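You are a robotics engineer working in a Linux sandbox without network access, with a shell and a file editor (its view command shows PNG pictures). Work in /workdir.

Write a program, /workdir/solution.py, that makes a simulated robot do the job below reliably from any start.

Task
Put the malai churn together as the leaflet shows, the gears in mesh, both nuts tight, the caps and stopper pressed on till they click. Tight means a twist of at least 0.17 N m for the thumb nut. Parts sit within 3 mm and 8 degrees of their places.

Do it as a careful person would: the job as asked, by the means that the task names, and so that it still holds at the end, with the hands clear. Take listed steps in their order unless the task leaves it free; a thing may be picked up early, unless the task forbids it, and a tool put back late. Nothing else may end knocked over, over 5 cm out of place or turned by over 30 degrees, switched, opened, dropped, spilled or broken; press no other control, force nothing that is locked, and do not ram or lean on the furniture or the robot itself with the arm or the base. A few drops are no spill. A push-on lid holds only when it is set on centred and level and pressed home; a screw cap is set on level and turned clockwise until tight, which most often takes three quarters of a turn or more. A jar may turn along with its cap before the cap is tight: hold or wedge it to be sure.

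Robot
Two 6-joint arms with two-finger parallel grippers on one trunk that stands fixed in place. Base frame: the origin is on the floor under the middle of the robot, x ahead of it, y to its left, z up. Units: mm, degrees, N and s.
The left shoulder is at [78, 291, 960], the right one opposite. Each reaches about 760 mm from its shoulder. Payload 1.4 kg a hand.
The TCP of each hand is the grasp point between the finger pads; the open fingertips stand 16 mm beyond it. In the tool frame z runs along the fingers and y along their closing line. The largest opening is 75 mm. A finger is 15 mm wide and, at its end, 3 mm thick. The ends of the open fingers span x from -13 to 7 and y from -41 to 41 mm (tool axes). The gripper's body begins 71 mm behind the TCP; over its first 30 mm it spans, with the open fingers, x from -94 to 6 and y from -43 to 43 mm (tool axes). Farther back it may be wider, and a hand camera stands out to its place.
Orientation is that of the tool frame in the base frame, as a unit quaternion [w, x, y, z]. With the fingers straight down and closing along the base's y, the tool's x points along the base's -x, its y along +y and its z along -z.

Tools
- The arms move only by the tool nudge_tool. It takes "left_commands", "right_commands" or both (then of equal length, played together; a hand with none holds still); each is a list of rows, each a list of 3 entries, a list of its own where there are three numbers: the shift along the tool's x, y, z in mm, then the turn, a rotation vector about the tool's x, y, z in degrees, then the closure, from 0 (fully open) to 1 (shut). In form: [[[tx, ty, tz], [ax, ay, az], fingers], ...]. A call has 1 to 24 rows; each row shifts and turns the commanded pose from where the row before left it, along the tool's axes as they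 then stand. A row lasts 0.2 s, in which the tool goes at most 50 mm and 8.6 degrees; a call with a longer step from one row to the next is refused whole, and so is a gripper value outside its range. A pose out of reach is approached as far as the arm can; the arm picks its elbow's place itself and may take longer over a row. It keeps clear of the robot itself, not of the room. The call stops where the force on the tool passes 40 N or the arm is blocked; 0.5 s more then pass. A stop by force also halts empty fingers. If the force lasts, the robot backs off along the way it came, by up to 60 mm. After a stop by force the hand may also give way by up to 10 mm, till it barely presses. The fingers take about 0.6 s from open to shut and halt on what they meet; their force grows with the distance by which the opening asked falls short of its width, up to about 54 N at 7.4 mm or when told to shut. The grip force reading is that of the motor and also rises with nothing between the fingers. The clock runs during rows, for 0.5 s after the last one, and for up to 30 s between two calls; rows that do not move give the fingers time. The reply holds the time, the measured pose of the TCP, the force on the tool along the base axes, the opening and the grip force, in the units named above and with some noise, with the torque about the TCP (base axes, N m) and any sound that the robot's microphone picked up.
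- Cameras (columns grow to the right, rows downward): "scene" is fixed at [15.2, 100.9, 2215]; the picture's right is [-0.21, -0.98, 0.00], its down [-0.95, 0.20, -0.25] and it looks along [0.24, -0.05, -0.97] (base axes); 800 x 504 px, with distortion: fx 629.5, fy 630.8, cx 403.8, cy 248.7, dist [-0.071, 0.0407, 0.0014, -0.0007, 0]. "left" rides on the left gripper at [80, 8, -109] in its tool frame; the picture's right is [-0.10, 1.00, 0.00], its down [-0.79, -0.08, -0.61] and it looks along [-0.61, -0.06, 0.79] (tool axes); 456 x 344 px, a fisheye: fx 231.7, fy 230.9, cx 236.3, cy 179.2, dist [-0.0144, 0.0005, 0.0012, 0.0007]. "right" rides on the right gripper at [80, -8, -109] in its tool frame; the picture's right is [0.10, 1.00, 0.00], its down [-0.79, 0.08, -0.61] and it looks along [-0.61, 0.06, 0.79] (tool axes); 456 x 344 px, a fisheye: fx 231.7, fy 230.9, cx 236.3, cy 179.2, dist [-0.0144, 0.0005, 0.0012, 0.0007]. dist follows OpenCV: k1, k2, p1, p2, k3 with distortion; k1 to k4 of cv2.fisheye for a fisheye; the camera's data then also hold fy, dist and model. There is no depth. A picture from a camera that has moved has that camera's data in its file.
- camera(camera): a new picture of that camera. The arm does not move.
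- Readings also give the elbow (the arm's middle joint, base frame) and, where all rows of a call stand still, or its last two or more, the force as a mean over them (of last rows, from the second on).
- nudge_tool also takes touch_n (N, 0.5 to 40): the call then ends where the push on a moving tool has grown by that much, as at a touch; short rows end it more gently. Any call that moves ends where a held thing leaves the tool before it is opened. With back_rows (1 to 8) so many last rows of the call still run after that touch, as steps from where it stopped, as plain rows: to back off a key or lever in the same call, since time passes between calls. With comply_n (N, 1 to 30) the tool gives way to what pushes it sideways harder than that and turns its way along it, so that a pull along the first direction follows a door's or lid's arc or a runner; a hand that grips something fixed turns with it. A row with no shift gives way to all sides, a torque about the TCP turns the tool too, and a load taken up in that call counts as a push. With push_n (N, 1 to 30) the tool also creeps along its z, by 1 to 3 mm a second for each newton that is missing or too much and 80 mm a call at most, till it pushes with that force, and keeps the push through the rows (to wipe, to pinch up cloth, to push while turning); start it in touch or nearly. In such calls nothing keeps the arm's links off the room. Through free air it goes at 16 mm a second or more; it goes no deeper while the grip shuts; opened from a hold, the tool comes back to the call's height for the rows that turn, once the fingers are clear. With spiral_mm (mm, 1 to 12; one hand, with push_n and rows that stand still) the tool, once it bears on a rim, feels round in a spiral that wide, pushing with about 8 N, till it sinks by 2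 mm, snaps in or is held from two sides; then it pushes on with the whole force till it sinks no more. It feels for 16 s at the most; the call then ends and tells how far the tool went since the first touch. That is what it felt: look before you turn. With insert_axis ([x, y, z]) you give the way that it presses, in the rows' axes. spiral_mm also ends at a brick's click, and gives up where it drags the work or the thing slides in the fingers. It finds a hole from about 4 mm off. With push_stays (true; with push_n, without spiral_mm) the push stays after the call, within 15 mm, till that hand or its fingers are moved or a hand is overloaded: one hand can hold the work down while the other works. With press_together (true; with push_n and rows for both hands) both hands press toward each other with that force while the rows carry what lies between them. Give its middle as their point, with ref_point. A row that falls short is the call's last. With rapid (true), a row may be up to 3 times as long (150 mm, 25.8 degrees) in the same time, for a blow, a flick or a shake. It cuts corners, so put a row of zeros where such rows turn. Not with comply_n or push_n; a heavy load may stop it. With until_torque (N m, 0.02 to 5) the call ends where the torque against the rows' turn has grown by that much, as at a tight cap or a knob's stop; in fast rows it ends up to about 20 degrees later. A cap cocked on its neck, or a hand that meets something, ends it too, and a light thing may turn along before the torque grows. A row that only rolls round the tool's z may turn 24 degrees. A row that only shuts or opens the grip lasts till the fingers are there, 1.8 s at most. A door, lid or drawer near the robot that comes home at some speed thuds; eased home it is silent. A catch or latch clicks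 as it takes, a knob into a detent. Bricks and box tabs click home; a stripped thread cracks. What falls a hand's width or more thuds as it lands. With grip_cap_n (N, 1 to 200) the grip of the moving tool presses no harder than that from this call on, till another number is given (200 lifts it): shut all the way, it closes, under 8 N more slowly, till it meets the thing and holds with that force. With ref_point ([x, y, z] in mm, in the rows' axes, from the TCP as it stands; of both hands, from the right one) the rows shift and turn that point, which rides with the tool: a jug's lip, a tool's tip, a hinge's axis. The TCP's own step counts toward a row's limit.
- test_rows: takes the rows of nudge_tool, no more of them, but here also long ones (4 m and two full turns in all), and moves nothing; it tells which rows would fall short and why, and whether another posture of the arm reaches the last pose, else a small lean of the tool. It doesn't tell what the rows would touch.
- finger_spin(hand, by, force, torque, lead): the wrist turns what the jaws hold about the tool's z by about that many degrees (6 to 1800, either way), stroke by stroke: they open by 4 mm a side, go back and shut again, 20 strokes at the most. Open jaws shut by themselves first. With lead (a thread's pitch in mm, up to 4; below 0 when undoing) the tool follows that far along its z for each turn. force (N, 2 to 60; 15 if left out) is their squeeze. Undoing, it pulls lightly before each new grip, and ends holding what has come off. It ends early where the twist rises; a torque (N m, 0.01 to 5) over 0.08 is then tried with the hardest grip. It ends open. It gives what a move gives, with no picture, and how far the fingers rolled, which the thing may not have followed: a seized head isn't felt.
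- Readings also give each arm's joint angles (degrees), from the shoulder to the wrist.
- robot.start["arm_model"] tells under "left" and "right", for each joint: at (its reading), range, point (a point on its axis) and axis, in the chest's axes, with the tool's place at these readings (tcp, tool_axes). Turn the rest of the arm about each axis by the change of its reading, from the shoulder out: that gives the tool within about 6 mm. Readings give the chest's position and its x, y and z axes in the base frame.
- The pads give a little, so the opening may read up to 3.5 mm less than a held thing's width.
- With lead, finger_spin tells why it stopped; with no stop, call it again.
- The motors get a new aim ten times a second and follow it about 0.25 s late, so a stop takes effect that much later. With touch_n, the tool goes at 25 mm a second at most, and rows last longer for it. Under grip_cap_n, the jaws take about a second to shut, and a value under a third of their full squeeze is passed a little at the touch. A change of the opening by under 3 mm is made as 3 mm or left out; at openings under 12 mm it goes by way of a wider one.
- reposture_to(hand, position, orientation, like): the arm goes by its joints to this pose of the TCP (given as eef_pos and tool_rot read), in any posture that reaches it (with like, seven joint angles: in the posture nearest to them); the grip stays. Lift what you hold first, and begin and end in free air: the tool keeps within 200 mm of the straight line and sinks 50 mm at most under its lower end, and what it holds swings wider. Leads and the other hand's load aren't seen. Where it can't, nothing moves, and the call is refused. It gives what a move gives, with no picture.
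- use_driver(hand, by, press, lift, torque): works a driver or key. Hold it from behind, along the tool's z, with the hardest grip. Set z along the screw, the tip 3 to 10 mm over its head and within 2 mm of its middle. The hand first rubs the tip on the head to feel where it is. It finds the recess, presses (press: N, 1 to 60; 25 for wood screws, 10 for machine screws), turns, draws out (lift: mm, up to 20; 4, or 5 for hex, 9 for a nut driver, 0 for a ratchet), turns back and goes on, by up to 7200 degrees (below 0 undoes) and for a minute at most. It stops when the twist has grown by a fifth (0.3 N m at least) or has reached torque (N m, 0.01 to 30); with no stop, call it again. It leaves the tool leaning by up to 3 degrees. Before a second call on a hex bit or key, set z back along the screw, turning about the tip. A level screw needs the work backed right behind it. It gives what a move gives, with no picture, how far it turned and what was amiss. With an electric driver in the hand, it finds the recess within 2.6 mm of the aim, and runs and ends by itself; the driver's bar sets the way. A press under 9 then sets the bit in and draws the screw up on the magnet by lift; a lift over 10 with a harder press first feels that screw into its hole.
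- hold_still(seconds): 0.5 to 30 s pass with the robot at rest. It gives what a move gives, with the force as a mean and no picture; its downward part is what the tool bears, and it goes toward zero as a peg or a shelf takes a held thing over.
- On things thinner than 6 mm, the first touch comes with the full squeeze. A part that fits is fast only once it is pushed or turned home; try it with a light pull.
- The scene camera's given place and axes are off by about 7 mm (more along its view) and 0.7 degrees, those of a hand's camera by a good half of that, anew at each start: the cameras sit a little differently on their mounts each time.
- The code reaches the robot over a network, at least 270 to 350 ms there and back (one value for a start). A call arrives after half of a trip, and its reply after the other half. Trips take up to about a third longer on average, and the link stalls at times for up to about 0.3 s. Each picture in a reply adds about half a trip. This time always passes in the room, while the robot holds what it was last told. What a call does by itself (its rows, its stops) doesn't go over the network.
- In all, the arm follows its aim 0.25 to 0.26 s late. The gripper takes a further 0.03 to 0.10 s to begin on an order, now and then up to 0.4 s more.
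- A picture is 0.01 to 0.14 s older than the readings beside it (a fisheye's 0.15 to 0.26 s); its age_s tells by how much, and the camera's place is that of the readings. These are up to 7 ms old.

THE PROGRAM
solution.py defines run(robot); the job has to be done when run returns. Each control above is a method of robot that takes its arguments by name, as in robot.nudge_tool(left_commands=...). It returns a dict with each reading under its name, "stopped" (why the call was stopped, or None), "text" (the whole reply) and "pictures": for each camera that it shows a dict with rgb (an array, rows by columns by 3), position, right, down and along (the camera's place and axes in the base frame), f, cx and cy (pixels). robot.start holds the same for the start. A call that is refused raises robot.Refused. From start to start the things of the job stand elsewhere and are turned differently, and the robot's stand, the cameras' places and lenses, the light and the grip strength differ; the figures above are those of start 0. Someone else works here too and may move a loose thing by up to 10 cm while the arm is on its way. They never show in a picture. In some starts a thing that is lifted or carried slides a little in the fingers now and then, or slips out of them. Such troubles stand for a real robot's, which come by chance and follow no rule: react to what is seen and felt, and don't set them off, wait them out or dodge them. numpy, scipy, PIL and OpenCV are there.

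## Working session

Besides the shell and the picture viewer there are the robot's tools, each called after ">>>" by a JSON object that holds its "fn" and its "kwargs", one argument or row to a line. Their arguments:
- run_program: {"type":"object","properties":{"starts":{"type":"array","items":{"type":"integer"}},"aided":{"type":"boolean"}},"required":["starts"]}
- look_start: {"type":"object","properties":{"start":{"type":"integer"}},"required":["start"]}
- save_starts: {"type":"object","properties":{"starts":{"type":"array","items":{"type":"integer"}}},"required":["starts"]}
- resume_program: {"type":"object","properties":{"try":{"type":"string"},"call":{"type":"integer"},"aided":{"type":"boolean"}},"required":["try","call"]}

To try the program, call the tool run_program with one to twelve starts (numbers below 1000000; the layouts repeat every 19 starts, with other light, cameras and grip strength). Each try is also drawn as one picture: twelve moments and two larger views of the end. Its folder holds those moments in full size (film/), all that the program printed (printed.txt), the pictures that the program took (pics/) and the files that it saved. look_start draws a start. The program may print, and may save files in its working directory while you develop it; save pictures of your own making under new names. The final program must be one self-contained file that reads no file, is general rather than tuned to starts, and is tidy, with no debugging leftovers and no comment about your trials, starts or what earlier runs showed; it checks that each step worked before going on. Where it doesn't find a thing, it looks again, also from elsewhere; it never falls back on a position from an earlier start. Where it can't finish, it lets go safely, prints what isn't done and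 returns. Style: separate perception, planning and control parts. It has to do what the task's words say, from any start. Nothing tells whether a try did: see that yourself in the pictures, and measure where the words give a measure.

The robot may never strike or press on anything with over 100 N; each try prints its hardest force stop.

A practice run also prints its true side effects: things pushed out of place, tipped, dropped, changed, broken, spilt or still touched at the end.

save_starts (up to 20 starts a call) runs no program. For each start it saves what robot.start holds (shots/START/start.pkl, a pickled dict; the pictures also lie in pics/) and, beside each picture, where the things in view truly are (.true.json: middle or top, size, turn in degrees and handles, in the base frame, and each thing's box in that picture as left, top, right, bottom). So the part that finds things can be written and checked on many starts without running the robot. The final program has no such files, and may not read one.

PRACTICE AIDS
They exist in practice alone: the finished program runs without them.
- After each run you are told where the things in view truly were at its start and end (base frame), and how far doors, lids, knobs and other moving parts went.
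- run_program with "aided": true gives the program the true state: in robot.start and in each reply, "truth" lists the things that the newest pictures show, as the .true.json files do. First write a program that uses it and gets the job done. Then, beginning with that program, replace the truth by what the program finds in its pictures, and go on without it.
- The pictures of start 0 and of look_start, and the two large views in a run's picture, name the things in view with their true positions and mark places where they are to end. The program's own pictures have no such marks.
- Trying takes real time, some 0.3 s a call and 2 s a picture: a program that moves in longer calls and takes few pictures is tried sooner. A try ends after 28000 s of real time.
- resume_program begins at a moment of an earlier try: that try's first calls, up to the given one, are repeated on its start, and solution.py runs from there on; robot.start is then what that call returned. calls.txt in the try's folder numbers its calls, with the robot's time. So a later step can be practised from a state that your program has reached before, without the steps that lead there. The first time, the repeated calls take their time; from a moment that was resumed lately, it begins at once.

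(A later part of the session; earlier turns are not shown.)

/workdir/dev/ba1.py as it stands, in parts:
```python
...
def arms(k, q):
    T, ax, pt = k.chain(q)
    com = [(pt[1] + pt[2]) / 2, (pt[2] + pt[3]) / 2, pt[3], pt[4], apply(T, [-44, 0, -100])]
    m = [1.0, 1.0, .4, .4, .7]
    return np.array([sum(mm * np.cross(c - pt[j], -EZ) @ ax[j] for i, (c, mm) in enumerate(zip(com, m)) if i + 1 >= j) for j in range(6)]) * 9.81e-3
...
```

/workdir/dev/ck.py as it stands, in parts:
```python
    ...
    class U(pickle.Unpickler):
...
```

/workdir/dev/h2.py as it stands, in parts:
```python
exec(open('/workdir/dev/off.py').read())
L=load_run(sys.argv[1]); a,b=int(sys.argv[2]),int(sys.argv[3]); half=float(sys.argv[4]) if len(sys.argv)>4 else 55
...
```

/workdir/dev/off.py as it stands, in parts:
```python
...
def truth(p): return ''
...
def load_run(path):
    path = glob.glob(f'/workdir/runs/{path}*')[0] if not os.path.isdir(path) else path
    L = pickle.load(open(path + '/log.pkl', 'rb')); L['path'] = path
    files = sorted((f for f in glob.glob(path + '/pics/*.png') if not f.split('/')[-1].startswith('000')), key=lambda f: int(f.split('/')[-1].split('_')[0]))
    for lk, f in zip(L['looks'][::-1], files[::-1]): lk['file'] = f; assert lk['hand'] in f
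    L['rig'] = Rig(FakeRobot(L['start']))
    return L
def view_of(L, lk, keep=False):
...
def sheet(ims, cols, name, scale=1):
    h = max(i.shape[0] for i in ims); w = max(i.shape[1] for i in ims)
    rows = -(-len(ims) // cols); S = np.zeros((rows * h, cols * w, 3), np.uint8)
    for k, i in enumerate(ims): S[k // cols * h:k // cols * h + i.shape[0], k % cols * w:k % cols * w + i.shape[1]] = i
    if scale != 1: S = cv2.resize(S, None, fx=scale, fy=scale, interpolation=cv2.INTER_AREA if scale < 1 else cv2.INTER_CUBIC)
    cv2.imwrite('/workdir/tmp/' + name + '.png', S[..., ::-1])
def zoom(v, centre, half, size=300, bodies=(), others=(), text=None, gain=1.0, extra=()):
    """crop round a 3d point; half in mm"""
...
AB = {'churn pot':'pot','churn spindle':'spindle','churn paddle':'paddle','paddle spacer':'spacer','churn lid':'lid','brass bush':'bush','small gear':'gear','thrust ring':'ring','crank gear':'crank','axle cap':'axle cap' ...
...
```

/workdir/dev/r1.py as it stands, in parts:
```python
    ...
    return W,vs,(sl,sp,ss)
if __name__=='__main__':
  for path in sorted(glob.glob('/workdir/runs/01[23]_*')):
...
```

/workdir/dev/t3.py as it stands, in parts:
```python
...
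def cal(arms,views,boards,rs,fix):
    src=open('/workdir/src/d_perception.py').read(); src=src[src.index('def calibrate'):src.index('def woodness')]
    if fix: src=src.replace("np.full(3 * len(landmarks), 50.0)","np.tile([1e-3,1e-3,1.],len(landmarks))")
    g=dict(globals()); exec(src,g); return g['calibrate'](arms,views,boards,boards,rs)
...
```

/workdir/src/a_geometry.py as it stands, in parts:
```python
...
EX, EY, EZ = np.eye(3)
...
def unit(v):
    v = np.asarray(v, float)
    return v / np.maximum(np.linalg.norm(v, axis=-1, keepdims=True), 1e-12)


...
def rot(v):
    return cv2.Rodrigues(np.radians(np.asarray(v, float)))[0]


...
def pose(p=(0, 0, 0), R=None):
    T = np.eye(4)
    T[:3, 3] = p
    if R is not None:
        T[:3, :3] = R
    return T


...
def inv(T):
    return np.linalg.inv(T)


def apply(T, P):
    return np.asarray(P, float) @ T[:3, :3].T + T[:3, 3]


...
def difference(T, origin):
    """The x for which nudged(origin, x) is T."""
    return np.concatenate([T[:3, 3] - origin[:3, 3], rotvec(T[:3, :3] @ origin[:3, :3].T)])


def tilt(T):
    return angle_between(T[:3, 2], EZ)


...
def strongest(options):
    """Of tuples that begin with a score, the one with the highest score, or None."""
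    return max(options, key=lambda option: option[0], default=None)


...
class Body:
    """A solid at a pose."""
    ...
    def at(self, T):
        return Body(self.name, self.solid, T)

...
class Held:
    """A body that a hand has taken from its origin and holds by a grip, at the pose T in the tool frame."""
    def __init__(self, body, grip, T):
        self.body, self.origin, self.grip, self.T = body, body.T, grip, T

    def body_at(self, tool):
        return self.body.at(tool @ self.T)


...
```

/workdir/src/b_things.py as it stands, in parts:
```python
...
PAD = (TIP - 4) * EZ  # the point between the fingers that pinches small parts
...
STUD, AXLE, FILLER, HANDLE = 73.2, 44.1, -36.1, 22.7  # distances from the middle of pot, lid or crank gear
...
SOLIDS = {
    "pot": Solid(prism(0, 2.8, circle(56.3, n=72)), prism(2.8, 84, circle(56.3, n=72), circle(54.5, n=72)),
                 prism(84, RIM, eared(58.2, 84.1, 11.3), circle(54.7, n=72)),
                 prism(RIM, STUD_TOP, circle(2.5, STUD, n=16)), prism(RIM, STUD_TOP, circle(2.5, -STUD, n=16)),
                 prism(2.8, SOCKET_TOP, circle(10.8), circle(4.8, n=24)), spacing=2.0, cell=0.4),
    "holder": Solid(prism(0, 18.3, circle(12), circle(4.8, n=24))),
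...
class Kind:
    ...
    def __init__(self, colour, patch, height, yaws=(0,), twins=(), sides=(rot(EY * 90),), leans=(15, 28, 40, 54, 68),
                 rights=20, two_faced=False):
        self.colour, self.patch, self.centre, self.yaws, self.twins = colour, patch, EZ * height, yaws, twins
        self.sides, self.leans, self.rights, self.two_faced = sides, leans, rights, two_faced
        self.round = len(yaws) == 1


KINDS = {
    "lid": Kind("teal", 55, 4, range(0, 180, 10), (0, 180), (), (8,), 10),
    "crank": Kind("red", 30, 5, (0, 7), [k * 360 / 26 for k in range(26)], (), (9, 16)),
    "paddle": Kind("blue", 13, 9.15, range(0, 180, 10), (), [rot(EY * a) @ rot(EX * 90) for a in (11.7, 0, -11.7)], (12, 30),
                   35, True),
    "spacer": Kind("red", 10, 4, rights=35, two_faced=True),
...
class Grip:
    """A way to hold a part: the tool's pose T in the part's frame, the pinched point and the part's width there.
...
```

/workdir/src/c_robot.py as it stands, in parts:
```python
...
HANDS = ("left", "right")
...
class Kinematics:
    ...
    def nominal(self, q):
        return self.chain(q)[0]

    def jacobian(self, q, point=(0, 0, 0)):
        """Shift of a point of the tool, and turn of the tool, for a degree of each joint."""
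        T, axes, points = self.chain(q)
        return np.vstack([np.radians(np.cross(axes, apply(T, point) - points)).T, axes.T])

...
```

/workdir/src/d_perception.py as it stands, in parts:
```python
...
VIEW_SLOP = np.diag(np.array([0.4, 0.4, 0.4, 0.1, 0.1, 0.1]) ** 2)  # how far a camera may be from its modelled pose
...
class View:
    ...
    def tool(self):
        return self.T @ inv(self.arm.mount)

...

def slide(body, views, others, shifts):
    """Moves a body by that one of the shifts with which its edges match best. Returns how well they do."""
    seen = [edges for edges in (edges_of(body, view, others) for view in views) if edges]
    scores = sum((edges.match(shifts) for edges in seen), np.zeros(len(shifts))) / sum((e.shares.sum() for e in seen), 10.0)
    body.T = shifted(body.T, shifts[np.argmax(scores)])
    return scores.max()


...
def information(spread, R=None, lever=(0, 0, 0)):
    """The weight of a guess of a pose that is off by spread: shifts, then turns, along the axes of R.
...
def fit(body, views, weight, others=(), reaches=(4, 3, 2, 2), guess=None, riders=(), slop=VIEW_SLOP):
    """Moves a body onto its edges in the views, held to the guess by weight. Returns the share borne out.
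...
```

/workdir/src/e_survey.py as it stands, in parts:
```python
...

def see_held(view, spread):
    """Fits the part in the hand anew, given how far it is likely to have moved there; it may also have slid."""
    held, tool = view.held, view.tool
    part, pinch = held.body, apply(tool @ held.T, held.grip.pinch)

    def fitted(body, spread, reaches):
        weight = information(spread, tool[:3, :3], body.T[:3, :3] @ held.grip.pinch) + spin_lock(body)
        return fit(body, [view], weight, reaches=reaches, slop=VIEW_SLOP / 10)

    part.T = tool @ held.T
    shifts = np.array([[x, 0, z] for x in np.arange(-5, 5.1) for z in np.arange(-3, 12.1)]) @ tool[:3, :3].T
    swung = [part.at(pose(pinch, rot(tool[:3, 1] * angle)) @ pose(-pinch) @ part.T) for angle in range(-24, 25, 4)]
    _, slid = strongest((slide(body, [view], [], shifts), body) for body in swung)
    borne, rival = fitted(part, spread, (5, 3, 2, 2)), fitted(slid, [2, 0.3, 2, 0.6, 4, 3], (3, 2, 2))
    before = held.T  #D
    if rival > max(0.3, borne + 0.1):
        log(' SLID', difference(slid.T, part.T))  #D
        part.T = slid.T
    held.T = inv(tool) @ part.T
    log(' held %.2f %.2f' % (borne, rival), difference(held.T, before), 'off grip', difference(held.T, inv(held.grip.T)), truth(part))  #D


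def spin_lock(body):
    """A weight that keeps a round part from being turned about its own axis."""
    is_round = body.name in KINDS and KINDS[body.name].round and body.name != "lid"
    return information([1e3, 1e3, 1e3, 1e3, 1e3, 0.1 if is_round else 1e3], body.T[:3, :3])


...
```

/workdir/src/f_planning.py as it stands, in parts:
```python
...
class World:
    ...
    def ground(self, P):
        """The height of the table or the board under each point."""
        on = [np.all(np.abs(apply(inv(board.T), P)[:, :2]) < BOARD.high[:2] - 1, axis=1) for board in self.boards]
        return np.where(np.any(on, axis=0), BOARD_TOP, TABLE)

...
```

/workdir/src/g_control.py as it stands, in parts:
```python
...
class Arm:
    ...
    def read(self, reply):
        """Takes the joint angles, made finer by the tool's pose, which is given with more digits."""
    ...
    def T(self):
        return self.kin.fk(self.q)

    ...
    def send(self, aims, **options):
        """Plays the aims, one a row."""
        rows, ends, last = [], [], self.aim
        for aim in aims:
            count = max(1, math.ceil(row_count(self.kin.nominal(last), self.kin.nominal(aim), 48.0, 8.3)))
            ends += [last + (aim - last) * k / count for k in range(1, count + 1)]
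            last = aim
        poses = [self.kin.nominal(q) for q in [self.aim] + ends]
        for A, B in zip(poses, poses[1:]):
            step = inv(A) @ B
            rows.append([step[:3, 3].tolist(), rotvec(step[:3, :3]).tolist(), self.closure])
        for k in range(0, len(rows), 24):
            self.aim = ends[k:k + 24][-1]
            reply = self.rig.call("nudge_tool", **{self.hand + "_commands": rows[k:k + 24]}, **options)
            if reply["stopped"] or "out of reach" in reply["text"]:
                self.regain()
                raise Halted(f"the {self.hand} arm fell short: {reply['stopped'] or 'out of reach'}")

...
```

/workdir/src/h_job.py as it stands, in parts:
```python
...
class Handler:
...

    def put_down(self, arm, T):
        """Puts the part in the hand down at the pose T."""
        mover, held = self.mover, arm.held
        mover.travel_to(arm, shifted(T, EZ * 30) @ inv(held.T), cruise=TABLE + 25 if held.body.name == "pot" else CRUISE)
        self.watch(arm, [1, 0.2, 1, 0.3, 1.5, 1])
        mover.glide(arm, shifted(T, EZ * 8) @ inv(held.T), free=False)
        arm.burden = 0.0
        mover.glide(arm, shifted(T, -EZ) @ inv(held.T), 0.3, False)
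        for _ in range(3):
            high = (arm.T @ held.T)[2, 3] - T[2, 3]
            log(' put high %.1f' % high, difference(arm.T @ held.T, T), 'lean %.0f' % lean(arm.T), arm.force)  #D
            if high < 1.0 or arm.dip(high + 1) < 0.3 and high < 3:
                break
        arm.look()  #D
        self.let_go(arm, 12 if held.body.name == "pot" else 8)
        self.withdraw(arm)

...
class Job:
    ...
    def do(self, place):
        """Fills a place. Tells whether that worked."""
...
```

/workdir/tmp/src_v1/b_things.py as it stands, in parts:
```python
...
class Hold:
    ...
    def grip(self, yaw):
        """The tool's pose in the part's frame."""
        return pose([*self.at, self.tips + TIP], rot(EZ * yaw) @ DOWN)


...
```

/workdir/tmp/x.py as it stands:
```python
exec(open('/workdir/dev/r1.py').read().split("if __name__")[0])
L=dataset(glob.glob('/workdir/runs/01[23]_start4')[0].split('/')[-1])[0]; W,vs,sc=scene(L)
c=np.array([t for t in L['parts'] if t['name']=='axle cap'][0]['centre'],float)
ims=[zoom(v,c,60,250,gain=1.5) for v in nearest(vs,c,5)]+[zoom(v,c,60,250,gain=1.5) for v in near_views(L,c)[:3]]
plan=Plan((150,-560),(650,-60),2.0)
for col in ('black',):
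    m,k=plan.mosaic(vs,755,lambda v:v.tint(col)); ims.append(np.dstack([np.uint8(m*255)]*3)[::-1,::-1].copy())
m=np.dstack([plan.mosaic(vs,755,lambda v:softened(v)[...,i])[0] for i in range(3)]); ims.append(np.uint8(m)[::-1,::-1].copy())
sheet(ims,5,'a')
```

```bash
cd /workdir; cp -r src tmp/src_022; cat > dev/h3.py <<'EOF'
"""held sequences -> tmp/held.pkl index"""
exec(open('/workdir/dev/off.py').read())
def sequences(L):
    seq=[]
    for lk in L['looks']:
        if not lk['held']:
            if seq: yield seq
            seq=[]; continue
        if lk['by'] in ('watch','put_down','pick'): seq.append(lk)
    if seq: yield seq
def true_of(L,lk,body):
    ts=[t for t in L['calls'][lk['call']-1][2].get('truth') or [] if AB.get(t['name'])==body.name]
    return min(ts,key=lambda t:np.linalg.norm(body.middle-t['centre'])) if ts else None
def replay(L,seq,verbose=False):
    name,HT=seq[0]['held']; arm=L['rig'].arms[HANDS.index(seq[0]['hand'])]; arm.white=seq[0]['white']
    body=Body(name,SOLIDS[name],np.eye(4)); pinch=apply(inv(HT),PAD)
    if name=='lid': pinch[:2]=0,AXLE
    elif name=='crank': pinch[:2]=0,HANDLE
    elif name not in('pot','paddle') or name=='paddle' and abs(pinch[0])<13: pinch[:2]=0
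    held=Held(body,Grip(inv(HT),pinch,0),HT.copy()); out=[]
    for k,lk in enumerate(seq):
        arm.held=held; v=view_of(L,lk); body.T=v.tool@held.T
        res=see_taken(v) if k==0 else see_held(v)
        t=true_of(L,lk,body)
        out.append((lk,v,held.T.copy(),res,t, (body.middle-t['centre'])@v.tool[:3,:3] if t else np.zeros(3), tilt(body.T)))
    arm.held=None
    return out
if __name__=='__main__':
  NOTE=[]
  def log(*a): NOTE.append(a)
  allE=[]
  for run in sys.argv[1:]:
    L=load_run(run); n=0
    for seq in sequences(L):
        if seq[0]['held'][0]=='crank' and seq[0]['call']>1800: continue
        NOTE.clear(); out=replay(L,seq[:14])
        E=np.array([o[5] for o in out]); dt=np.array([min(abs(o[6]-o[4]['tilt']),abs(180-o[6]-o[4]['tilt'])) if o[4] else 0 for o in out]); S=np.array([o[3] for o in out])
        slid=[a for a in NOTE if 'SLID' in a[0]]
        m=np.median(E,0); name=seq[0]['held'][0]
        if name not in('pot','lid','crank'): allE.append([*m,np.median(dt)])
        if slid or np.abs(m).max()>2.4 or dt.max()>4 or S.min()<0.25:
            print(run[-8:],seq[0]['call'],name,len(out),'err',m.round(1),'dtilt %.0f/%.0f'%(np.median(dt),dt.max()),'S',S[:9].round(2),*[(a[1],a[2].round(0)) for a in slid][:3])
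  A=np.array(allE); print(len(A),'mean',A.mean(0),'sd',A.std(0))
EOF
python3 - <<'EOF'
import re
p='/workdir/src/e_survey.py'; s=open(p).read()
a=s.index('def see_held('); b=s.index('def spin_lock(')
s=s[:a]+'''def fit_held(view, body, spread, reaches):
    """Fits a body in the hand, which may be off by spread across, between and down the fingers' pads."""
    closing = view.tool[:3, 1]
    across = unit(np.cross(EZ, closing))
    axes = np.array([across, closing, np.cross(across, closing)]).T
    weight = information(spread, axes, body.T[:3, :3] @ view.held.grip.pinch) + spin_lock(body)
    return fit(body, [view], weight, reaches=reaches, slop=VIEW_SLOP / 10)


def best_shifted(view, axis, angles, shifts, doubt):
    """The part in the hand, turned about its pinched point and shifted as suits the picture best; less is likelier."""
    body = view.held.body_at(view.tool)
    pinch = apply(body.T, view.held.grip.pinch)
    turned = [(angle, body.at(pose(pinch, rot(axis * angle)) @ pose(-pinch) @ body.T)) for angle in angles]
    costs = doubt * np.linalg.norm(shifts, axis=1)
    return strongest((slide(twin, [view], [], shifts, costs) - doubt * abs(angle) / 2, twin) for angle, twin in turned)[1]


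def see_taken(view):
    """Fits a part that has just been gripped; it may have been pushed or turned on the ground. Returns the share borne out."""
    held = view.held
    across = unit(np.cross(EZ, view.tool[:3, 1]))
    angles = [0] if is_round(held.body) and tilt(held.origin) < 4 else range(-12, 13, 3)
    twins = held.body_at(view.tool), best_shifted(view, EZ, angles, np.outer(np.arange(-9, 9.1, 0.5), across), 0.006)
    held.borne, twin = strongest((fit_held(view, twin, [2, 0.4, 0.35, 0.5, 0.7, 3], (3, 2, 2)), twin) for twin in twins)
    before = held.T  #D
    held.body.T, held.T = twin.T, inv(view.tool) @ twin.T
    log(' taken %.2f' % held.borne, difference(held.T, before), 'off grip', difference(held.T, inv(held.grip.T)), truth(held.body))  #D
    return held.borne


def see_held(view):
    """Fits the part in the hand anew; it may have slid along the fingers or swung. Returns the share borne out."""
    held, closing = view.held, view.tool[:3, 1]
    twin = held.body_at(view.tool)
    borne = fit_held(view, twin, [0.15, 0.3, 1.0, 0.3, 0.4, 1], (3, 2, 2))
    rival = 0  #D
    if borne < 0.8 * held.borne or borne < 0.3:
        down = unit(closing * closing[2] - EZ)
        slid = best_shifted(view, closing, range(-24, 25, 4), np.outer(np.arange(-4, 14.1, 0.5), down), 0.006)
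        rival = fit_held(view, slid, [0.7, 0.3, 1.5, 0.5, 2, 3], (3, 2, 2))
        if rival > max(0.3, borne + 0.13):
            log(' SLID', '%.2f %.2f' % (borne, rival), difference(slid.T, twin.T))  #D
            borne, twin = rival, slid
    before = held.T  #D
    held.body.T, held.T, held.borne = twin.T, inv(view.tool) @ twin.T, (held.borne + borne) / 2
    log(' held %.2f %.2f' % (borne, rival), difference(held.T, before), truth(held.body))  #D
    return borne


def is_round(body):
    return body.name in KINDS and len(KINDS[body.name].yaws) == 1


'''+s[b:]
s=s.replace('''    is_round = body.name in KINDS and KINDS[body.name].round and body.name != "lid"
    return information([1e3, 1e3, 1e3, 1e3, 1e3, 0.1 if is_round else 1e3], body.T[:3, :3])''','''    return information([1e3, 1e3, 1e3, 1e3, 1e3, 0.1 if is_round(body) else 1e3], body.T[:3, :3])''')
open(p,'w').write(s)
p='/workdir/src/d_perception.py'; s=open(p).read()
s=s.replace('''def slide(body, views, others, shifts):
    """Moves a body by that one of the shifts with which its edges match best. Returns how well they do."""''','''def slide(body, views, others, shifts, costs=0.0):
    """Moves a body by that one of the shifts with which its edges match best, less its cost. Returns how well they do."""''')
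s=s.replace('''sum((e.shares.sum() for e in seen), 10.0)
''','''sum((e.shares.sum() for e in seen), 10.0)
    scores = scores - costs
''')
open(p,'w').write(s)
p='/workdir/src/b_things.py'; s=open(p).read()
s=s.replace("        self.round = len(yaws) == 1\n","")
open(p,'w').write(s)
p='/workdir/src/a_geometry.py'; s=open(p).read()
s=s.replace("        self.body, self.origin, self.grip, self.T = body, body.T, grip, T\n","        self.body, self.origin, self.grip, self.T, self.borne = body, body.T, grip, T, 0.0\n")
open(p,'w').write(s)
EOF
sed -i 's/    held=Held(body,Grip/    arm.kin.errors=seq[0]["errors"]; body.T=arm.kin.fk(seq[0]["q"])@HT\n    held=Held(body,Grip/' dev/h3.py
time python3 dev/h3.py 018_start0 018_start7 022_start0 022_start1 022_start2 022_start5 2>&1 | cut -c1-220
```

```text
8_start0 207 paddle 1 err [-3.1  0.5  2.7] dtilt 0/0 S [0.61]
8_start0 313 paddle 1 err [ 5.9 -0.4 -0.1] dtilt 2/2 S [0.38]
2_start0 319 paddle 3 err [-4.2 -0.6  0.2] dtilt 0/0 S [0.58 0.44 0.41]
2_start0 347 paddle 3 err [-2.8 -1.3  3.2] dtilt 1/1 S [0.58 0.55 0.67] ('0.34 0.55', array([-1.,  2., -2.,  1.,  5.,  6.]))
2_start0 401 paddle 3 err [-6.1  0.   1.2] dtilt 1/1 S [0.41 0.38 0.49]
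2_start0 459 paddle 3 err [ 0.3  0.5 -0.3] dtilt 6/7 S [0.51 0.55 0.52]
2_start0 484 paddle 3 err [ 0.2 -0.1 -0.1] dtilt 0/1 S [0.83 0.8  0.79] ('0.59 0.79', array([ 1.,  2., -1.,  0., -2., -3.]))
2_start0 525 paddle 3 err [-1.7 -0.7  4.6] dtilt 2/3 S [0.45 0.72 0.56]
2_start2 682 ring 3 err [ 4.5  0.3 -3.8] dtilt 12/12 S [0.56 0.72 0.41]
2_start2 1028 stopper 3 err [ 3.8  1.3 -0.9] dtilt 1/29 S [0.49 0.57 0.19]
2_start2 1064 stopper 3 err [ 2.8  1.1 -0.7] dtilt 1/48 S [0.54 0.59 0.35] ('0.17 0.35', array([ -2.,  -2.,   1., -12.,  13.,   0.]))
2_start2 1094 stopper 3 err [ 2.6  1.3 -0.4] dtilt 0/23 S [0.53 0.57 0.05]
2_start2 1156 stopper 3 err [ 2.5  2.  -0.7] dtilt 2/2 S [0.51 0.55 0.35]
2_start2 1204 stopper 3 err [ 3.   1.7 -0.2] dtilt 0/18 S [0.52 0.59 0.21]
2_start2 1235 stopper 7 err [ 0.9  0.8 -1.1] dtilt 1/1 S [0.67 0.48 0.2  0.29 0.31 0.29 0.32]
2_start2 1498 nut 7 err [ 0.1  1.5 -1.1] dtilt 0/2 S [0.4  0.42 0.33 0.3  0.24 0.24 0.2 ]
2_start5 484 bush 3 err [-3.3 -1.6  3.1] dtilt 11/12 S [0.31 0.32 0.52] ('0.27 0.52', array([ 0., -0., -3.,  9., 10., -1.]))
2_start5 590 bush 3 err [-4.   0.   3.7] dtilt 0/0 S [0.24 0.46 0.4 ] ('0.21 0.46', array([ -0.,   1., -11.,   1.,   0.,   0.]))
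2_start5 801 bush 3 err [-7.   0.7  4.4] dtilt 40/44 S [0.37 0.37 0.34]
2_start5 871 bush 12 err [-0.2  0.7 -0.5] dtilt 1/2 S [0.57 0.55 0.36 0.43 0.4  0.46 0.36 0.27 0.23]
69 mean [-0.2  -0.27 -0.02  1.72] sd [2.09 0.9  1.39 5.1 ]
real	0m7.553s
user	0m7.248s
sys	0m0.168s
```

```bash
cd /workdir; grep -E "examine (stopper|ring)" runs/022_start2/log.txt | head -2 | cut -c1-170; awk -F'[][ ]' '$2>=1013 && $2<=1260' runs/022_start2/log.txt | grep -E "RESTAGE|confirm| at |closed|held|put high|examine|TROUBLE|!!|MOUNT" | sed -E 's/ +/ /g; s/\.0,/,/g; s/\.0\]/]/g; s/off grip \[[^]]*\]//' | cut -c1-150 | head -34; python3 - <<'EOF'
exec(open('/workdir/dev/off.py').read())
L=load_run('022_start2'); ims=[]
for lk in L['looks']:
    if (660<=lk['call']<=690 or 1013<=lk['call']<=1262) and lk['by'] not in ('look_at','survey'):
        v=view_of(L,lk); T=v.tool
        ims.append(zoom(v,apply(T,[0,0,16 if lk['held'] else 40]),32,220,[],text=f"{lk['call']} {lk['by']}",gain=1.3))
sheet(ims[:30],6,'a')
EOF
```

```text
[133 26s] examine stopper [ 269.9  -270.51] 0.62 ('stopper', 'tilt 0', True, 'TRUE [271.0, -270.0, 758.0] yaw 66 tilt 0 err [-0.6 -0.5 -0.3]') [157, 182, 154]
[139 28s] examine ring [ 506.24 -125.75] 0.63 ('ring', 'tilt 51', False, 'TRUE [509.0, -127.0, 750.0] yaw 179 tilt 53 err [0.8 0.1 0.8]') [150, 149, 150]
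[1013 67s] MOUNT right score 19.0 lean 0
[1016 67s] confirm stopper borne 0.30 alike 0.71 [-0.37 0.45 0.07 -0. 0.04 -0. ] TRUE [271, -270, 758] yaw 66 tilt 0 err [-1. -0. -0.2]
[1018 67s] at [-1.31 -0.74 1.16 -0.11 0.35 -0.01] lean 0 right [ 15. 17. 139. 26. 92. -31.]
[1026 67s] closed [ 3.13 2.62 1.23 -1.22 -1.03 1.53] 24.5 26.0
[1028 67s] held 0.55 0.73 [ -1.8 -0.19 -5.54 -0.02 -25.45 0.04]  TRUE [272, -271, 793] yaw 67 tilt 0 err [-2.8 -1.3 5.2]
[1028 67s] TROUBLE that is out of the right arm's reach ck_1028 rss 308
[1032 68s] held 0.50 0.52 [ 0.16 -0.05 -0.4 -0.01 0.07 -0.01]  TRUE [271, -269, 781] yaw 68 tilt 25 err [-2.2 -1.4 6.7]
[1034 68s] put high 9.6 [-2.82 -1.41 9.57 -0.77 1.42 0.08] lean 27 [-1.4 -0.2 8.1]
[1035 68s] put high 7.3 [-5.91 -4.65 7.25 -2.16 3. 0.54] lean 29 [-0.8 0.8 9.9]
[1036 68s] put high 7.3 [-6.05 -5.09 7.27 -2.61 3.76 0.56] lean 30 [ 0.1 0.9 10.5]
[1047 69s] examine stopper [ 264.07 -275.24] 0.60 ('stopper', 'tilt 0', True, 'TRUE [266, -275, 758] yaw 69 tilt 0 err [-0.5 0.4 -0.3]') [155, 182, 15
[1047 69s] MOUNT right score 19.1 lean 0
[1052 69s] confirm stopper borne 0.34 alike 0.72 [-0.66 0.99 0.08 0.03 0.06 0. ] TRUE [266, -275, 758] yaw 69 tilt 0 err [-1.1 1.4 -0.2]
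[1054 69s] at [-0.94 -0.04 2.62 0.03 0.27 -0.08] lean 0 right [ 15. 16. 140. 26. 92. -29.]
[1062 69s] closed [ 7.43 1.57 1.18 0.83 -1.65 -0.42] 23.1 26.0
[1064 69s] held 0.59 0.74 [ -0. -0.23 -5.17 0.03 -25.52 0.02]  TRUE [267, -277, 793] yaw 71 tilt 1 err [-2.4 -2.5 4.4]
[1064 69s] TROUBLE that is out of the right arm's reach ck_1064 rss 308
[1068 69s] held 0.44 0.35 [-0.04 -0.04 0.67 0. 0.12 -0. ]  TRUE [265, -273, 782] yaw 73 tilt 25 err [-2. -0.7 5.4]
[1070 69s] put high 8.1 [-2.4 -0.72 8.11 -0.56 0.95 -0.1 ] lean 24 [-2.6 -0.5 7.3]
[1071 69s] put high 7.2 [-4.59 -2.94 7.18 -1.31 1.98 0. ] lean 26 [-1.4 1.1 10.7]
[1072 69s] put high 7.2 [-4.73 -2.8 7.25 -1.72 2.83 0.15] lean 27 [-0.3 0.6 11.5]
[1083 70s] examine stopper [ 260.35 -276.4 ] 0.60 ('stopper', 'tilt 0', True, 'TRUE [261, -277, 758] yaw 70 tilt 0 err [-0.3 0.1 -0.3]') [155, 180, 15
[1083 71s] MOUNT right score 18.8 lean 0
[1088 71s] confirm stopper borne 0.25 alike 0.72 [-1.05 -0.03 0.08 -0.02 0.06 -0. ] TRUE [261, -277, 758] yaw 70 tilt 0 err [-1.4 0. -0.2]
[1090 71s] at [-2.02 0.79 0.49 0.13 0.21 0.1 ] lean 0 right [ 16. 14. 143. 24. 92. -42.]
[1092 71s] closed [ 1.23 -0.54 0.3 -0.1 -0.54 -0.14] 25.2 26.0
[1094 71s] held 0.56 0.69 [ -0.98 -0.33 -5.34 -0.01 -26.8 0.03]  TRUE [263, -277, 794] yaw 71 tilt 0 err [-2. -2.6 4.4]
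[1094 71s] TROUBLE that is out of the right arm's reach ck_1094 rss 308
[1098 71s] held 0.52 0.52 [ 0.45 -0.12 -0.34 -0.01 0.32 -0.01]  TRUE [260, -275, 781] yaw 72 tilt 27 err [-2.3 -0.5 5.7]
[1100 71s] put high 9.1 [-2.98 -0.76 9.1 -0.8 1.31 -0.1 ] lean 28 [-5. -0.3 10. ]
[1101 71s] put high 7.4 [-4.83 -3.93 7.42 -2.08 2.47 0.37] lean 29 [-0.6 1.2 11.8]
[1102 71s] put high 7.5 [-4.98 -4.54 7.53 -2.79 3.39 0.57] lean 30 [ 1.3 2.3 12. ]
[1114 72s] examine stopper [ 254.99 -282.22] 0.62 ('stopper', 'tilt 0', True, 'TRUE [256, -282, 758] yaw 72 tilt 0 err [-0.2 -0.3 -0.3]') [154, 182, 1
[1114 72s] MOUNT right score 18.7 lean 0
```

View /workdir/tmp/a.png

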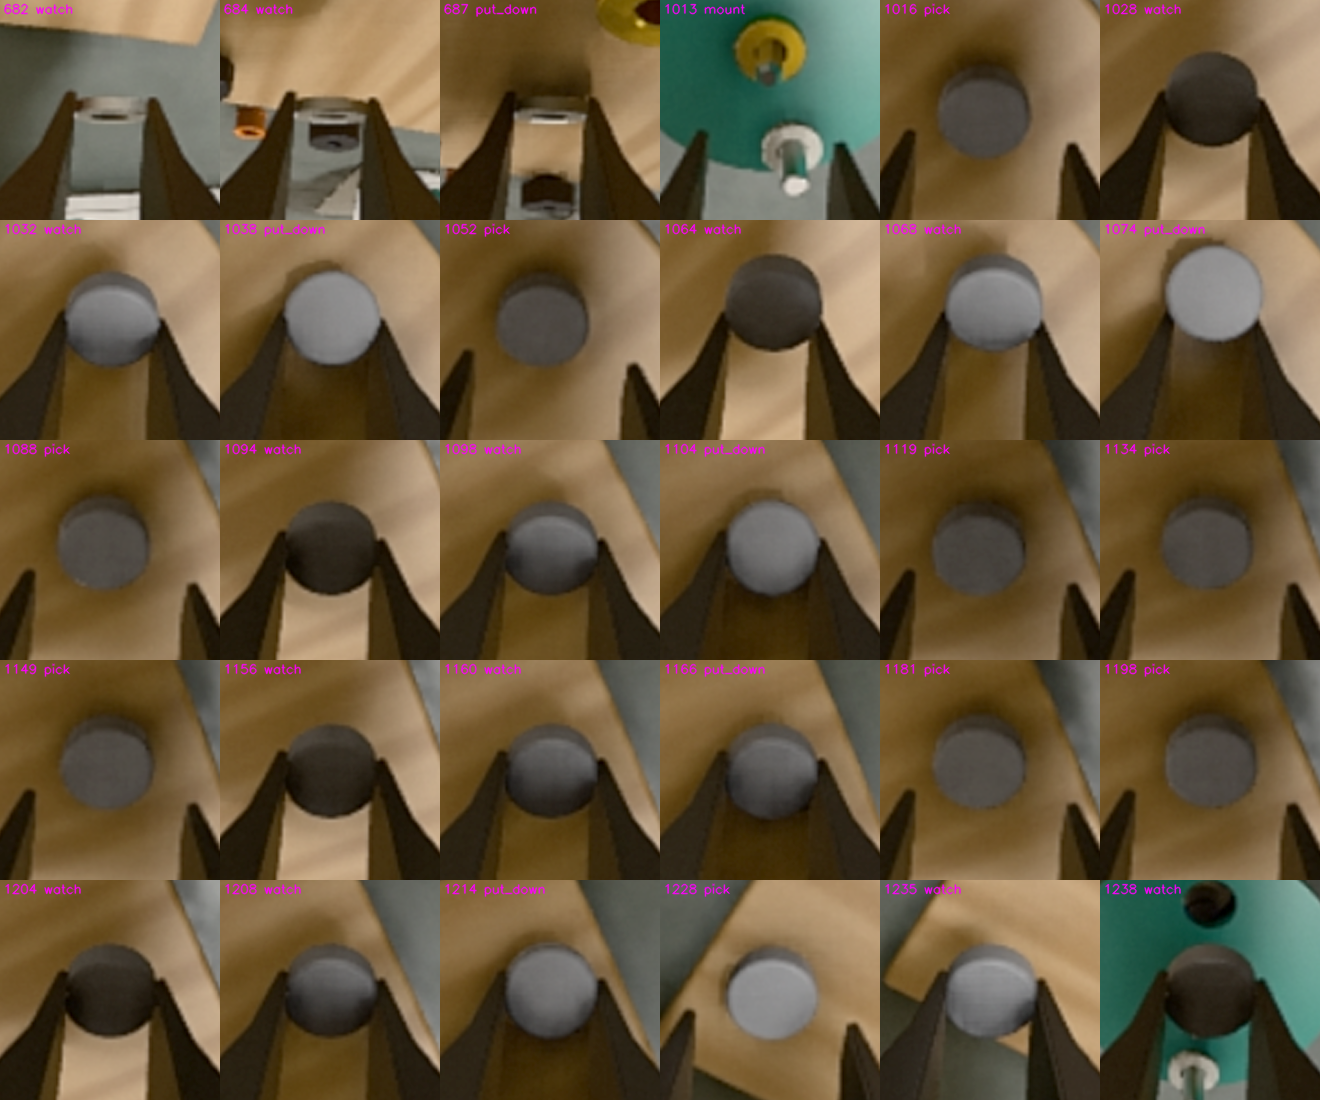

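```bash
cd /workdir; python3 - <<'EOF'
exec(open('/workdir/dev/off.py').read())
import matplotlib
EOF
python3 - <<'EOF'
exec(open('/workdir/dev/off.py').read())
for run in ('018_start0','018_start7','022_start0','022_start1','022_start2','022_start5'):
    L=load_run(run)
    for hand in HANDS:
        S=[s for s in L['sends'] if s['by']=='trim' and s['hand']==hand and s['held'] and s['call']<900]
        if len(S)<8: continue
        line=f'{run} {hand} n={len(S)}'
        for j in (3,4,5):
            A=np.array([s['aims'][0][j]-s['r0'][j] for s in S]); D=np.array([s['q1'][j]-s['q0'][j] for s in S]); Ld=np.array([s['load'][j] for s in S])
            for sg in (1,-1):
                m=(A*sg>1.0)&(D*sg>0.08)
                if m.sum()>=4:
                    thr=(A[m]*sg-D[m]*sg/0.45); line+=f' | j{j+1}{"+" if sg>0 else "-"} {m.sum()} thr {np.median(thr):.2f}~{thr.std():.2f}'
        print(line)
        d=np.array([s['q1'][:3]-s['q0'][:3] for s in S]); print('      big joints moved mean',d.mean(0).round(3),'sd',d.std(0).round(3))
EOF
```

```text
018_start0 left n=12 | j4- 5 thr 1.43~0.23
      big joints moved mean [ 0.   -0.   -0.01] sd [0.04 0.05 0.05]
018_start7 left n=48 | j4+ 15 thr 2.42~0.25 | j4- 10 thr 1.56~0.23 | j5+ 20 thr 1.42~0.17 | j5- 9 thr 1.58~0.07 | j6+ 4 thr 1.51~0.12
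      big joints moved mean [ 0.01 -0.   -0.  ] sd [0.06 0.02 0.03]
018_start7 right n=53 | j4+ 13 thr 1.21~0.18 | j4- 15 thr 1.39~0.36 | j5+ 16 thr 1.68~0.13 | j5- 17 thr 1.76~0.22
      big joints moved mean [-0.01  0.   -0.01] sd [0.07 0.02 0.03]
022_start0 left n=23 | j4+ 4 thr 0.88~0.17 | j4- 8 thr 1.49~0.31 | j5+ 5 thr 1.31~0.11
      big joints moved mean [-0. -0. -0.] sd [0.04 0.02 0.03]
022_start1 left n=48 | j4+ 12 thr 2.32~0.26 | j4- 16 thr 1.33~0.27 | j5+ 12 thr 1.20~0.23 | j5- 11 thr 1.35~0.16 | j6+ 10 thr 1.67~0.27 | j6- 8 thr 1.00~0.41
      big joints moved mean [ 0.01 -0.01  0.01] sd [0.02 0.03 0.04]
022_start2 left n=149 | j4+ 37 thr 2.28~0.53 | j4- 44 thr 1.12~0.92 | j5+ 48 thr 1.60~0.29 | j5- 28 thr 1.62~0.26 | j6+ 6 thr 1.23~0.22 | j6- 8 thr 1.23~0.37
      big joints moved mean [ 0.01 -0.01  0.1 ] sd [0.06 0.06 0.19]
022_start2 right n=69 | j4+ 23 thr 1.19~0.65 | j4- 24 thr 1.35~0.78 | j5+ 25 thr 1.35~0.15 | j5- 26 thr 1.35~0.16
      big joints moved mean [ 0.   -0.   -0.02] sd [0.11 0.04 0.07]
022_start5 left n=54 | j4+ 15 thr 2.04~0.30 | j4- 9 thr 1.16~0.36 | j5+ 14 thr 1.30~0.14 | j6+ 7 thr 1.41~0.25
      big joints moved mean [ 0.01 -0.   -0.  ] sd [0.04 0.02 0.04]
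022_start5 right n=46 | j4+ 24 thr 3.06~1.84 | j4- 17 thr 1.43~0.79 | j5+ 13 thr 1.26~0.71 | j5- 13 thr 1.25~0.52
      big joints moved mean [-0.   -0.    0.01] sd [0.04 0.02 0.04]Traceback (most recent call last):
  File "<stdin>", line 2, in <module>
ModuleNotFoundError: No module named 'matplotlib'
```

```bash
cd /workdir; cat > dev/h4.py <<'EOF'
exec(open('/workdir/dev/off.py').read())
L=load_run('022_start2')
def drift(hand,upto,f):
    arm=L['rig'].arms[HANDS.index(hand)]; q0=arm.reading; T=arm.kin.nominal(q0); U=T.copy()
    for n,kw,r in L['calls'][:upto]:
        for sh,tu,c in kw.get(hand+'_commands',[]):
            T=T@pose(sh,Rotation.from_rotvec(np.radians(tu)).as_matrix()); s,t=f(np.array(sh),np.array(tu)); U=U@pose(s,Rotation.from_rotvec(np.radians(t)).as_matrix())
    s=[s for s in L['sends'] if s['hand']==hand and s['call']<upto][-1]; q=s['aims'][-1]
    J=arm.kin.jacobian(q)
    return np.linalg.solve(J,difference(T,U)), np.linalg.solve(J,difference(arm.kin.nominal(q),T))
for name,f in dict(r1=lambda s,t:(s.round(1),t.round(1)),r2=lambda s,t:(s.round(2),t.round(2)),r3=lambda s,t:(s.round(3),t.round(3)),
    small=lambda s,t:(s*(np.linalg.norm(s)>0.05),t*(np.linalg.norm(t)>0.05))).items():
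    print(name,*[drift(h,u,f)[0] for h,u in (('left',600),('right',1300),('right',1700))])
print('mine',*[drift(h,u,f)[1] for h,u in (('left',140),('left',600),('right',1300),('right',1700))])
EOF
python3 dev/h4.py
```

```text
r1 [ 0.74 -5.41  7.14 -4.33 -1.55 -4.52] [-0.64  3.33 -3.97  3.25 -0.87 -1.29] [  0.24  10.89 -17.32  18.48   2.05   0.16]
r2 [-0.08  0.36 -0.62  0.47 -0.03  0.03] [ 0.14  0.07 -0.07  0.04  0.28 -0.12] [ 0.27  0.32 -0.25  0.6   0.47  0.28]
r3 [-0.    0.    0.01 -0.   -0.02 -0.01] [ 0.   -0.01  0.    0.02  0.04  0.03] [-0.    0.09 -0.13  0.11  0.01  0.03]
small [-0.24  0.14 -0.87  0.87 -0.25 -0.87] [ 0.66  1.73 -2.71  1.77 -0.13 -1.85] [ 0.51 -1.32  1.87 -0.17 -0.69 -2.56]
mine [ 0.  0. -0.  0.  0.  0.] [-0.  0. -0.  0. -0. -0.] [ 0.  0. -0. -0.  0.  0.] [ 0. -0.  0. -0.  0.  0.]
```

```bash
cd /workdir; ls; wc -l src/*; cat build.sh; cat dev/harness.py dev/ck.py dev/none.py
```

```text
__pycache__
build.sh
dev
pics
runs
shots
solution.py
src
start0
tmp
   274 src/a_geometry.py
   195 src/b_things.py
   142 src/c_robot.py
   331 src/d_perception.py
   371 src/e_survey.py
   329 src/f_planning.py
   319 src/g_control.py
   524 src/h_job.py
  2485 total
#!/bin/sh
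# build.sh -> final program;  build.sh dev/x.py [more] -> dev program with harness
cd /workdir
if [ -z "$1" ]; then cat src/*.py | grep -v '#D$' > solution.py; else cat src/*.py dev/ck.py "$@" dev/harness.py > solution.py; fi
python3 -m py_compile solution.py
# ---- dev harness ----
import pickle, time, traceback, os, sys
cv2.setNumThreads(1)
np.set_printoptions(precision=2, suppress=True, linewidth=170)
CALLS, LOOKS, NOTES, TAG = [], [], [], [None]
LOGF = open('log.txt', 'w')
def log(*a):
    print(f'[{len(CALLS)} {time.process_time():.0f}s]', *a, file=LOGF, flush=True)
class Logged:
    def __init__(s, robot): s.robot = robot; s.start = robot.start; s.Refused = robot.Refused; s.truth = {}; s.note(robot.start)
    def note(s, r):
        seen = {}
        for t in r.get('truth') or []: seen.setdefault(t['name'], []).append(t)
        s.truth.update(seen)
    def __getattr__(s, name):
        def f(**kw):
            r = getattr(s.robot, name)(**kw); s.note(r)
            k = {a: b for a, b in r.items() if a != 'pictures' and (a != 'text' or r['stopped'] or 'heard' in b or name not in ('nudge_tool', 'camera'))}
            k['pictures'] = {c: {a: b for a, b in p.items() if a != 'rgb'} for c, p in (r.get('pictures') or {}).items()}
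            CALLS.append((name, kw, k)); return r
        return f
_look = Arm.look
def look(self):
    v = _look(self); v.call = len(CALLS); v.index = len(LOOKS)
    LOOKS.append(dict(call=len(CALLS), hand=self.hand, q=v.q, width=v.width, strangers=v.strangers[v.strangers[:, 3] > 8].astype(np.float32), tag=TAG[0], by=sys._getframe(1).f_code.co_name, held=self.held and (self.held.body.name, self.held.T.copy()), white=self.white, errors=self.kin.errors.copy(), mount=self.mount.copy(), strain=self.aim - self.reading))
    return v
Arm.look = look
_learn = Friction.learn
def learn(self, way, load, lead):
    NOTES.append(('friction', id(self), way.copy(), load.copy(), lead.copy(), self.lead(way, load))); _learn(self, way, load, lead)
Friction.learn = learn
SENDS = []
_send = Arm.send
def send(self, aims, **o):
    rec = dict(hand=self.hand, by=sys._getframe(1).f_code.co_name, call=len(CALLS), aim0=self.aim.copy(), r0=self.reading.copy(), q0=self.q.copy(), aims=np.array(aims), way=self.way.copy(),
               held=self.held.body.name if self.held else None, burden=self.burden, terms=self.friction.terms.copy(), goal=sys._getframe(1).f_locals.get('last'), load=self.kin.gravity(self.q))
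    try: return _send(self, aims, **o)
    finally: rec.update(r1=self.reading.copy(), q1=self.q.copy(), load1=self.kin.gravity(self.q), force=self.force.copy()); SENDS.append(rec)
Arm.send = send
AB = {'churn pot':'pot','churn spindle':'spindle','churn paddle':'paddle','paddle spacer':'spacer','churn lid':'lid','brass bush':'bush','small gear':'gear','thrust ring':'ring','crank gear':'crank','axle cap':'axle cap','spindle cap':'spindle cap','filler stopper':'stopper','thumb nut':'nut'}
ROBOT = [None]
def truth(part):
    ts = [t for k, v in ROBOT[0].truth.items() if AB.get(k) == part.name for t in v]
    if not ts: return ''
    t = min(ts, key=lambda t: np.linalg.norm(part.middle - t['centre']))
    return 'TRUE %s yaw %d tilt %d err %s' % (t['centre'], t['yaw'], t.get('tilt', 0), (part.middle - t['centre']).round(1))
def ck(job):
    save_ck(job, f'ck_{len(CALLS)}.pkl'); return f'ck_{len(CALLS)} rss {resource.getrusage(0).ru_maxrss // 1024}'
import resource
_run = run
def run(robot):
    lg = ROBOT[0] = Logged(robot)
    try: _run(lg)
    except Exception: log(traceback.format_exc()); print(traceback.format_exc()[-150:])
    finally:
        st = {a: b for a, b in robot.start.items() if a != 'pictures'}
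        st['pictures'] = {c: {a: b for a, b in p.items() if a != 'rgb'} for c, p in (robot.start.get('pictures') or {}).items()}
        pickle.dump(dict(start=st, calls=CALLS, looks=LOOKS, notes=NOTES, sends=SENDS), open('log.pkl', 'wb'))
# ---- checkpoints ----
import pickle, zlib, io, os, glob
def picture_file(d, v):
    fs = sorted((f for f in glob.glob(getattr(v, 'folder', d) + '/pics/*.png') if not f.split('/')[-1].startswith('000')), key=lambda f: int(f.split('/')[-1].split('_')[0]))
    v.folder = getattr(v, 'folder', d); return fs[v.index]
def _named():
    d = {('S', k): v for k, v in SOLIDS.items()}; d.update({('S', 'SLAB'): SLAB, ('S', 'BOARD'): BOARD, ('S', 'LEAFLET'): LEAFLET})
    d.update({('P', k): v for k, v in enumerate(LEAFLET_STEPS)})
    d.update({('C', k): v for k, v in globals().items() if isinstance(v, type) and v.__module__ == Body.__module__})
    return d
def _new(c): return c.__new__(c)
def save_ck(obj, path):
    ids = {id(v): k for k, v in _named().items()}; ids[id(_new)] = ('F', '_new')
    class P(pickle.Pickler):
        def persistent_id(s, o):
            if type(o).__name__ in ('Logged', 'FakeRobot'): return ('R', 0)
            return ids.get(id(o))
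        def reducer_override(s, o):
            if id(type(o)) in ids and not isinstance(o, (type, Exception)):
                st = dict(o.__dict__)
                if isinstance(o, View): st['light'] = None
                return _new, (type(o),), st
            return NotImplemented
    f = io.BytesIO(); P(f).dump(obj); open(path, 'wb').write(zlib.compress(f.getvalue(), 1))
def load_ck(path, robot=None):
    d = _named(); d[('R', 0)] = robot; made = []
    def new(c): o = c.__new__(c); made.append(o); return o
    d[('F', '_new')] = new
    class U(pickle.Unpickler):
        def persistent_load(s, k): return d[tuple(k)]
    obj = U(io.BytesIO(zlib.decompress(open(path, 'rb').read()))).load()
    for o in made:
        if isinstance(o, View): o.rgb = cv2.imread(picture_file(os.path.dirname(path), o))[..., ::-1].copy(); o.light = cv2.GaussianBlur(LINEAR[o.rgb], (0, 0), 0.6)
    return obj
```

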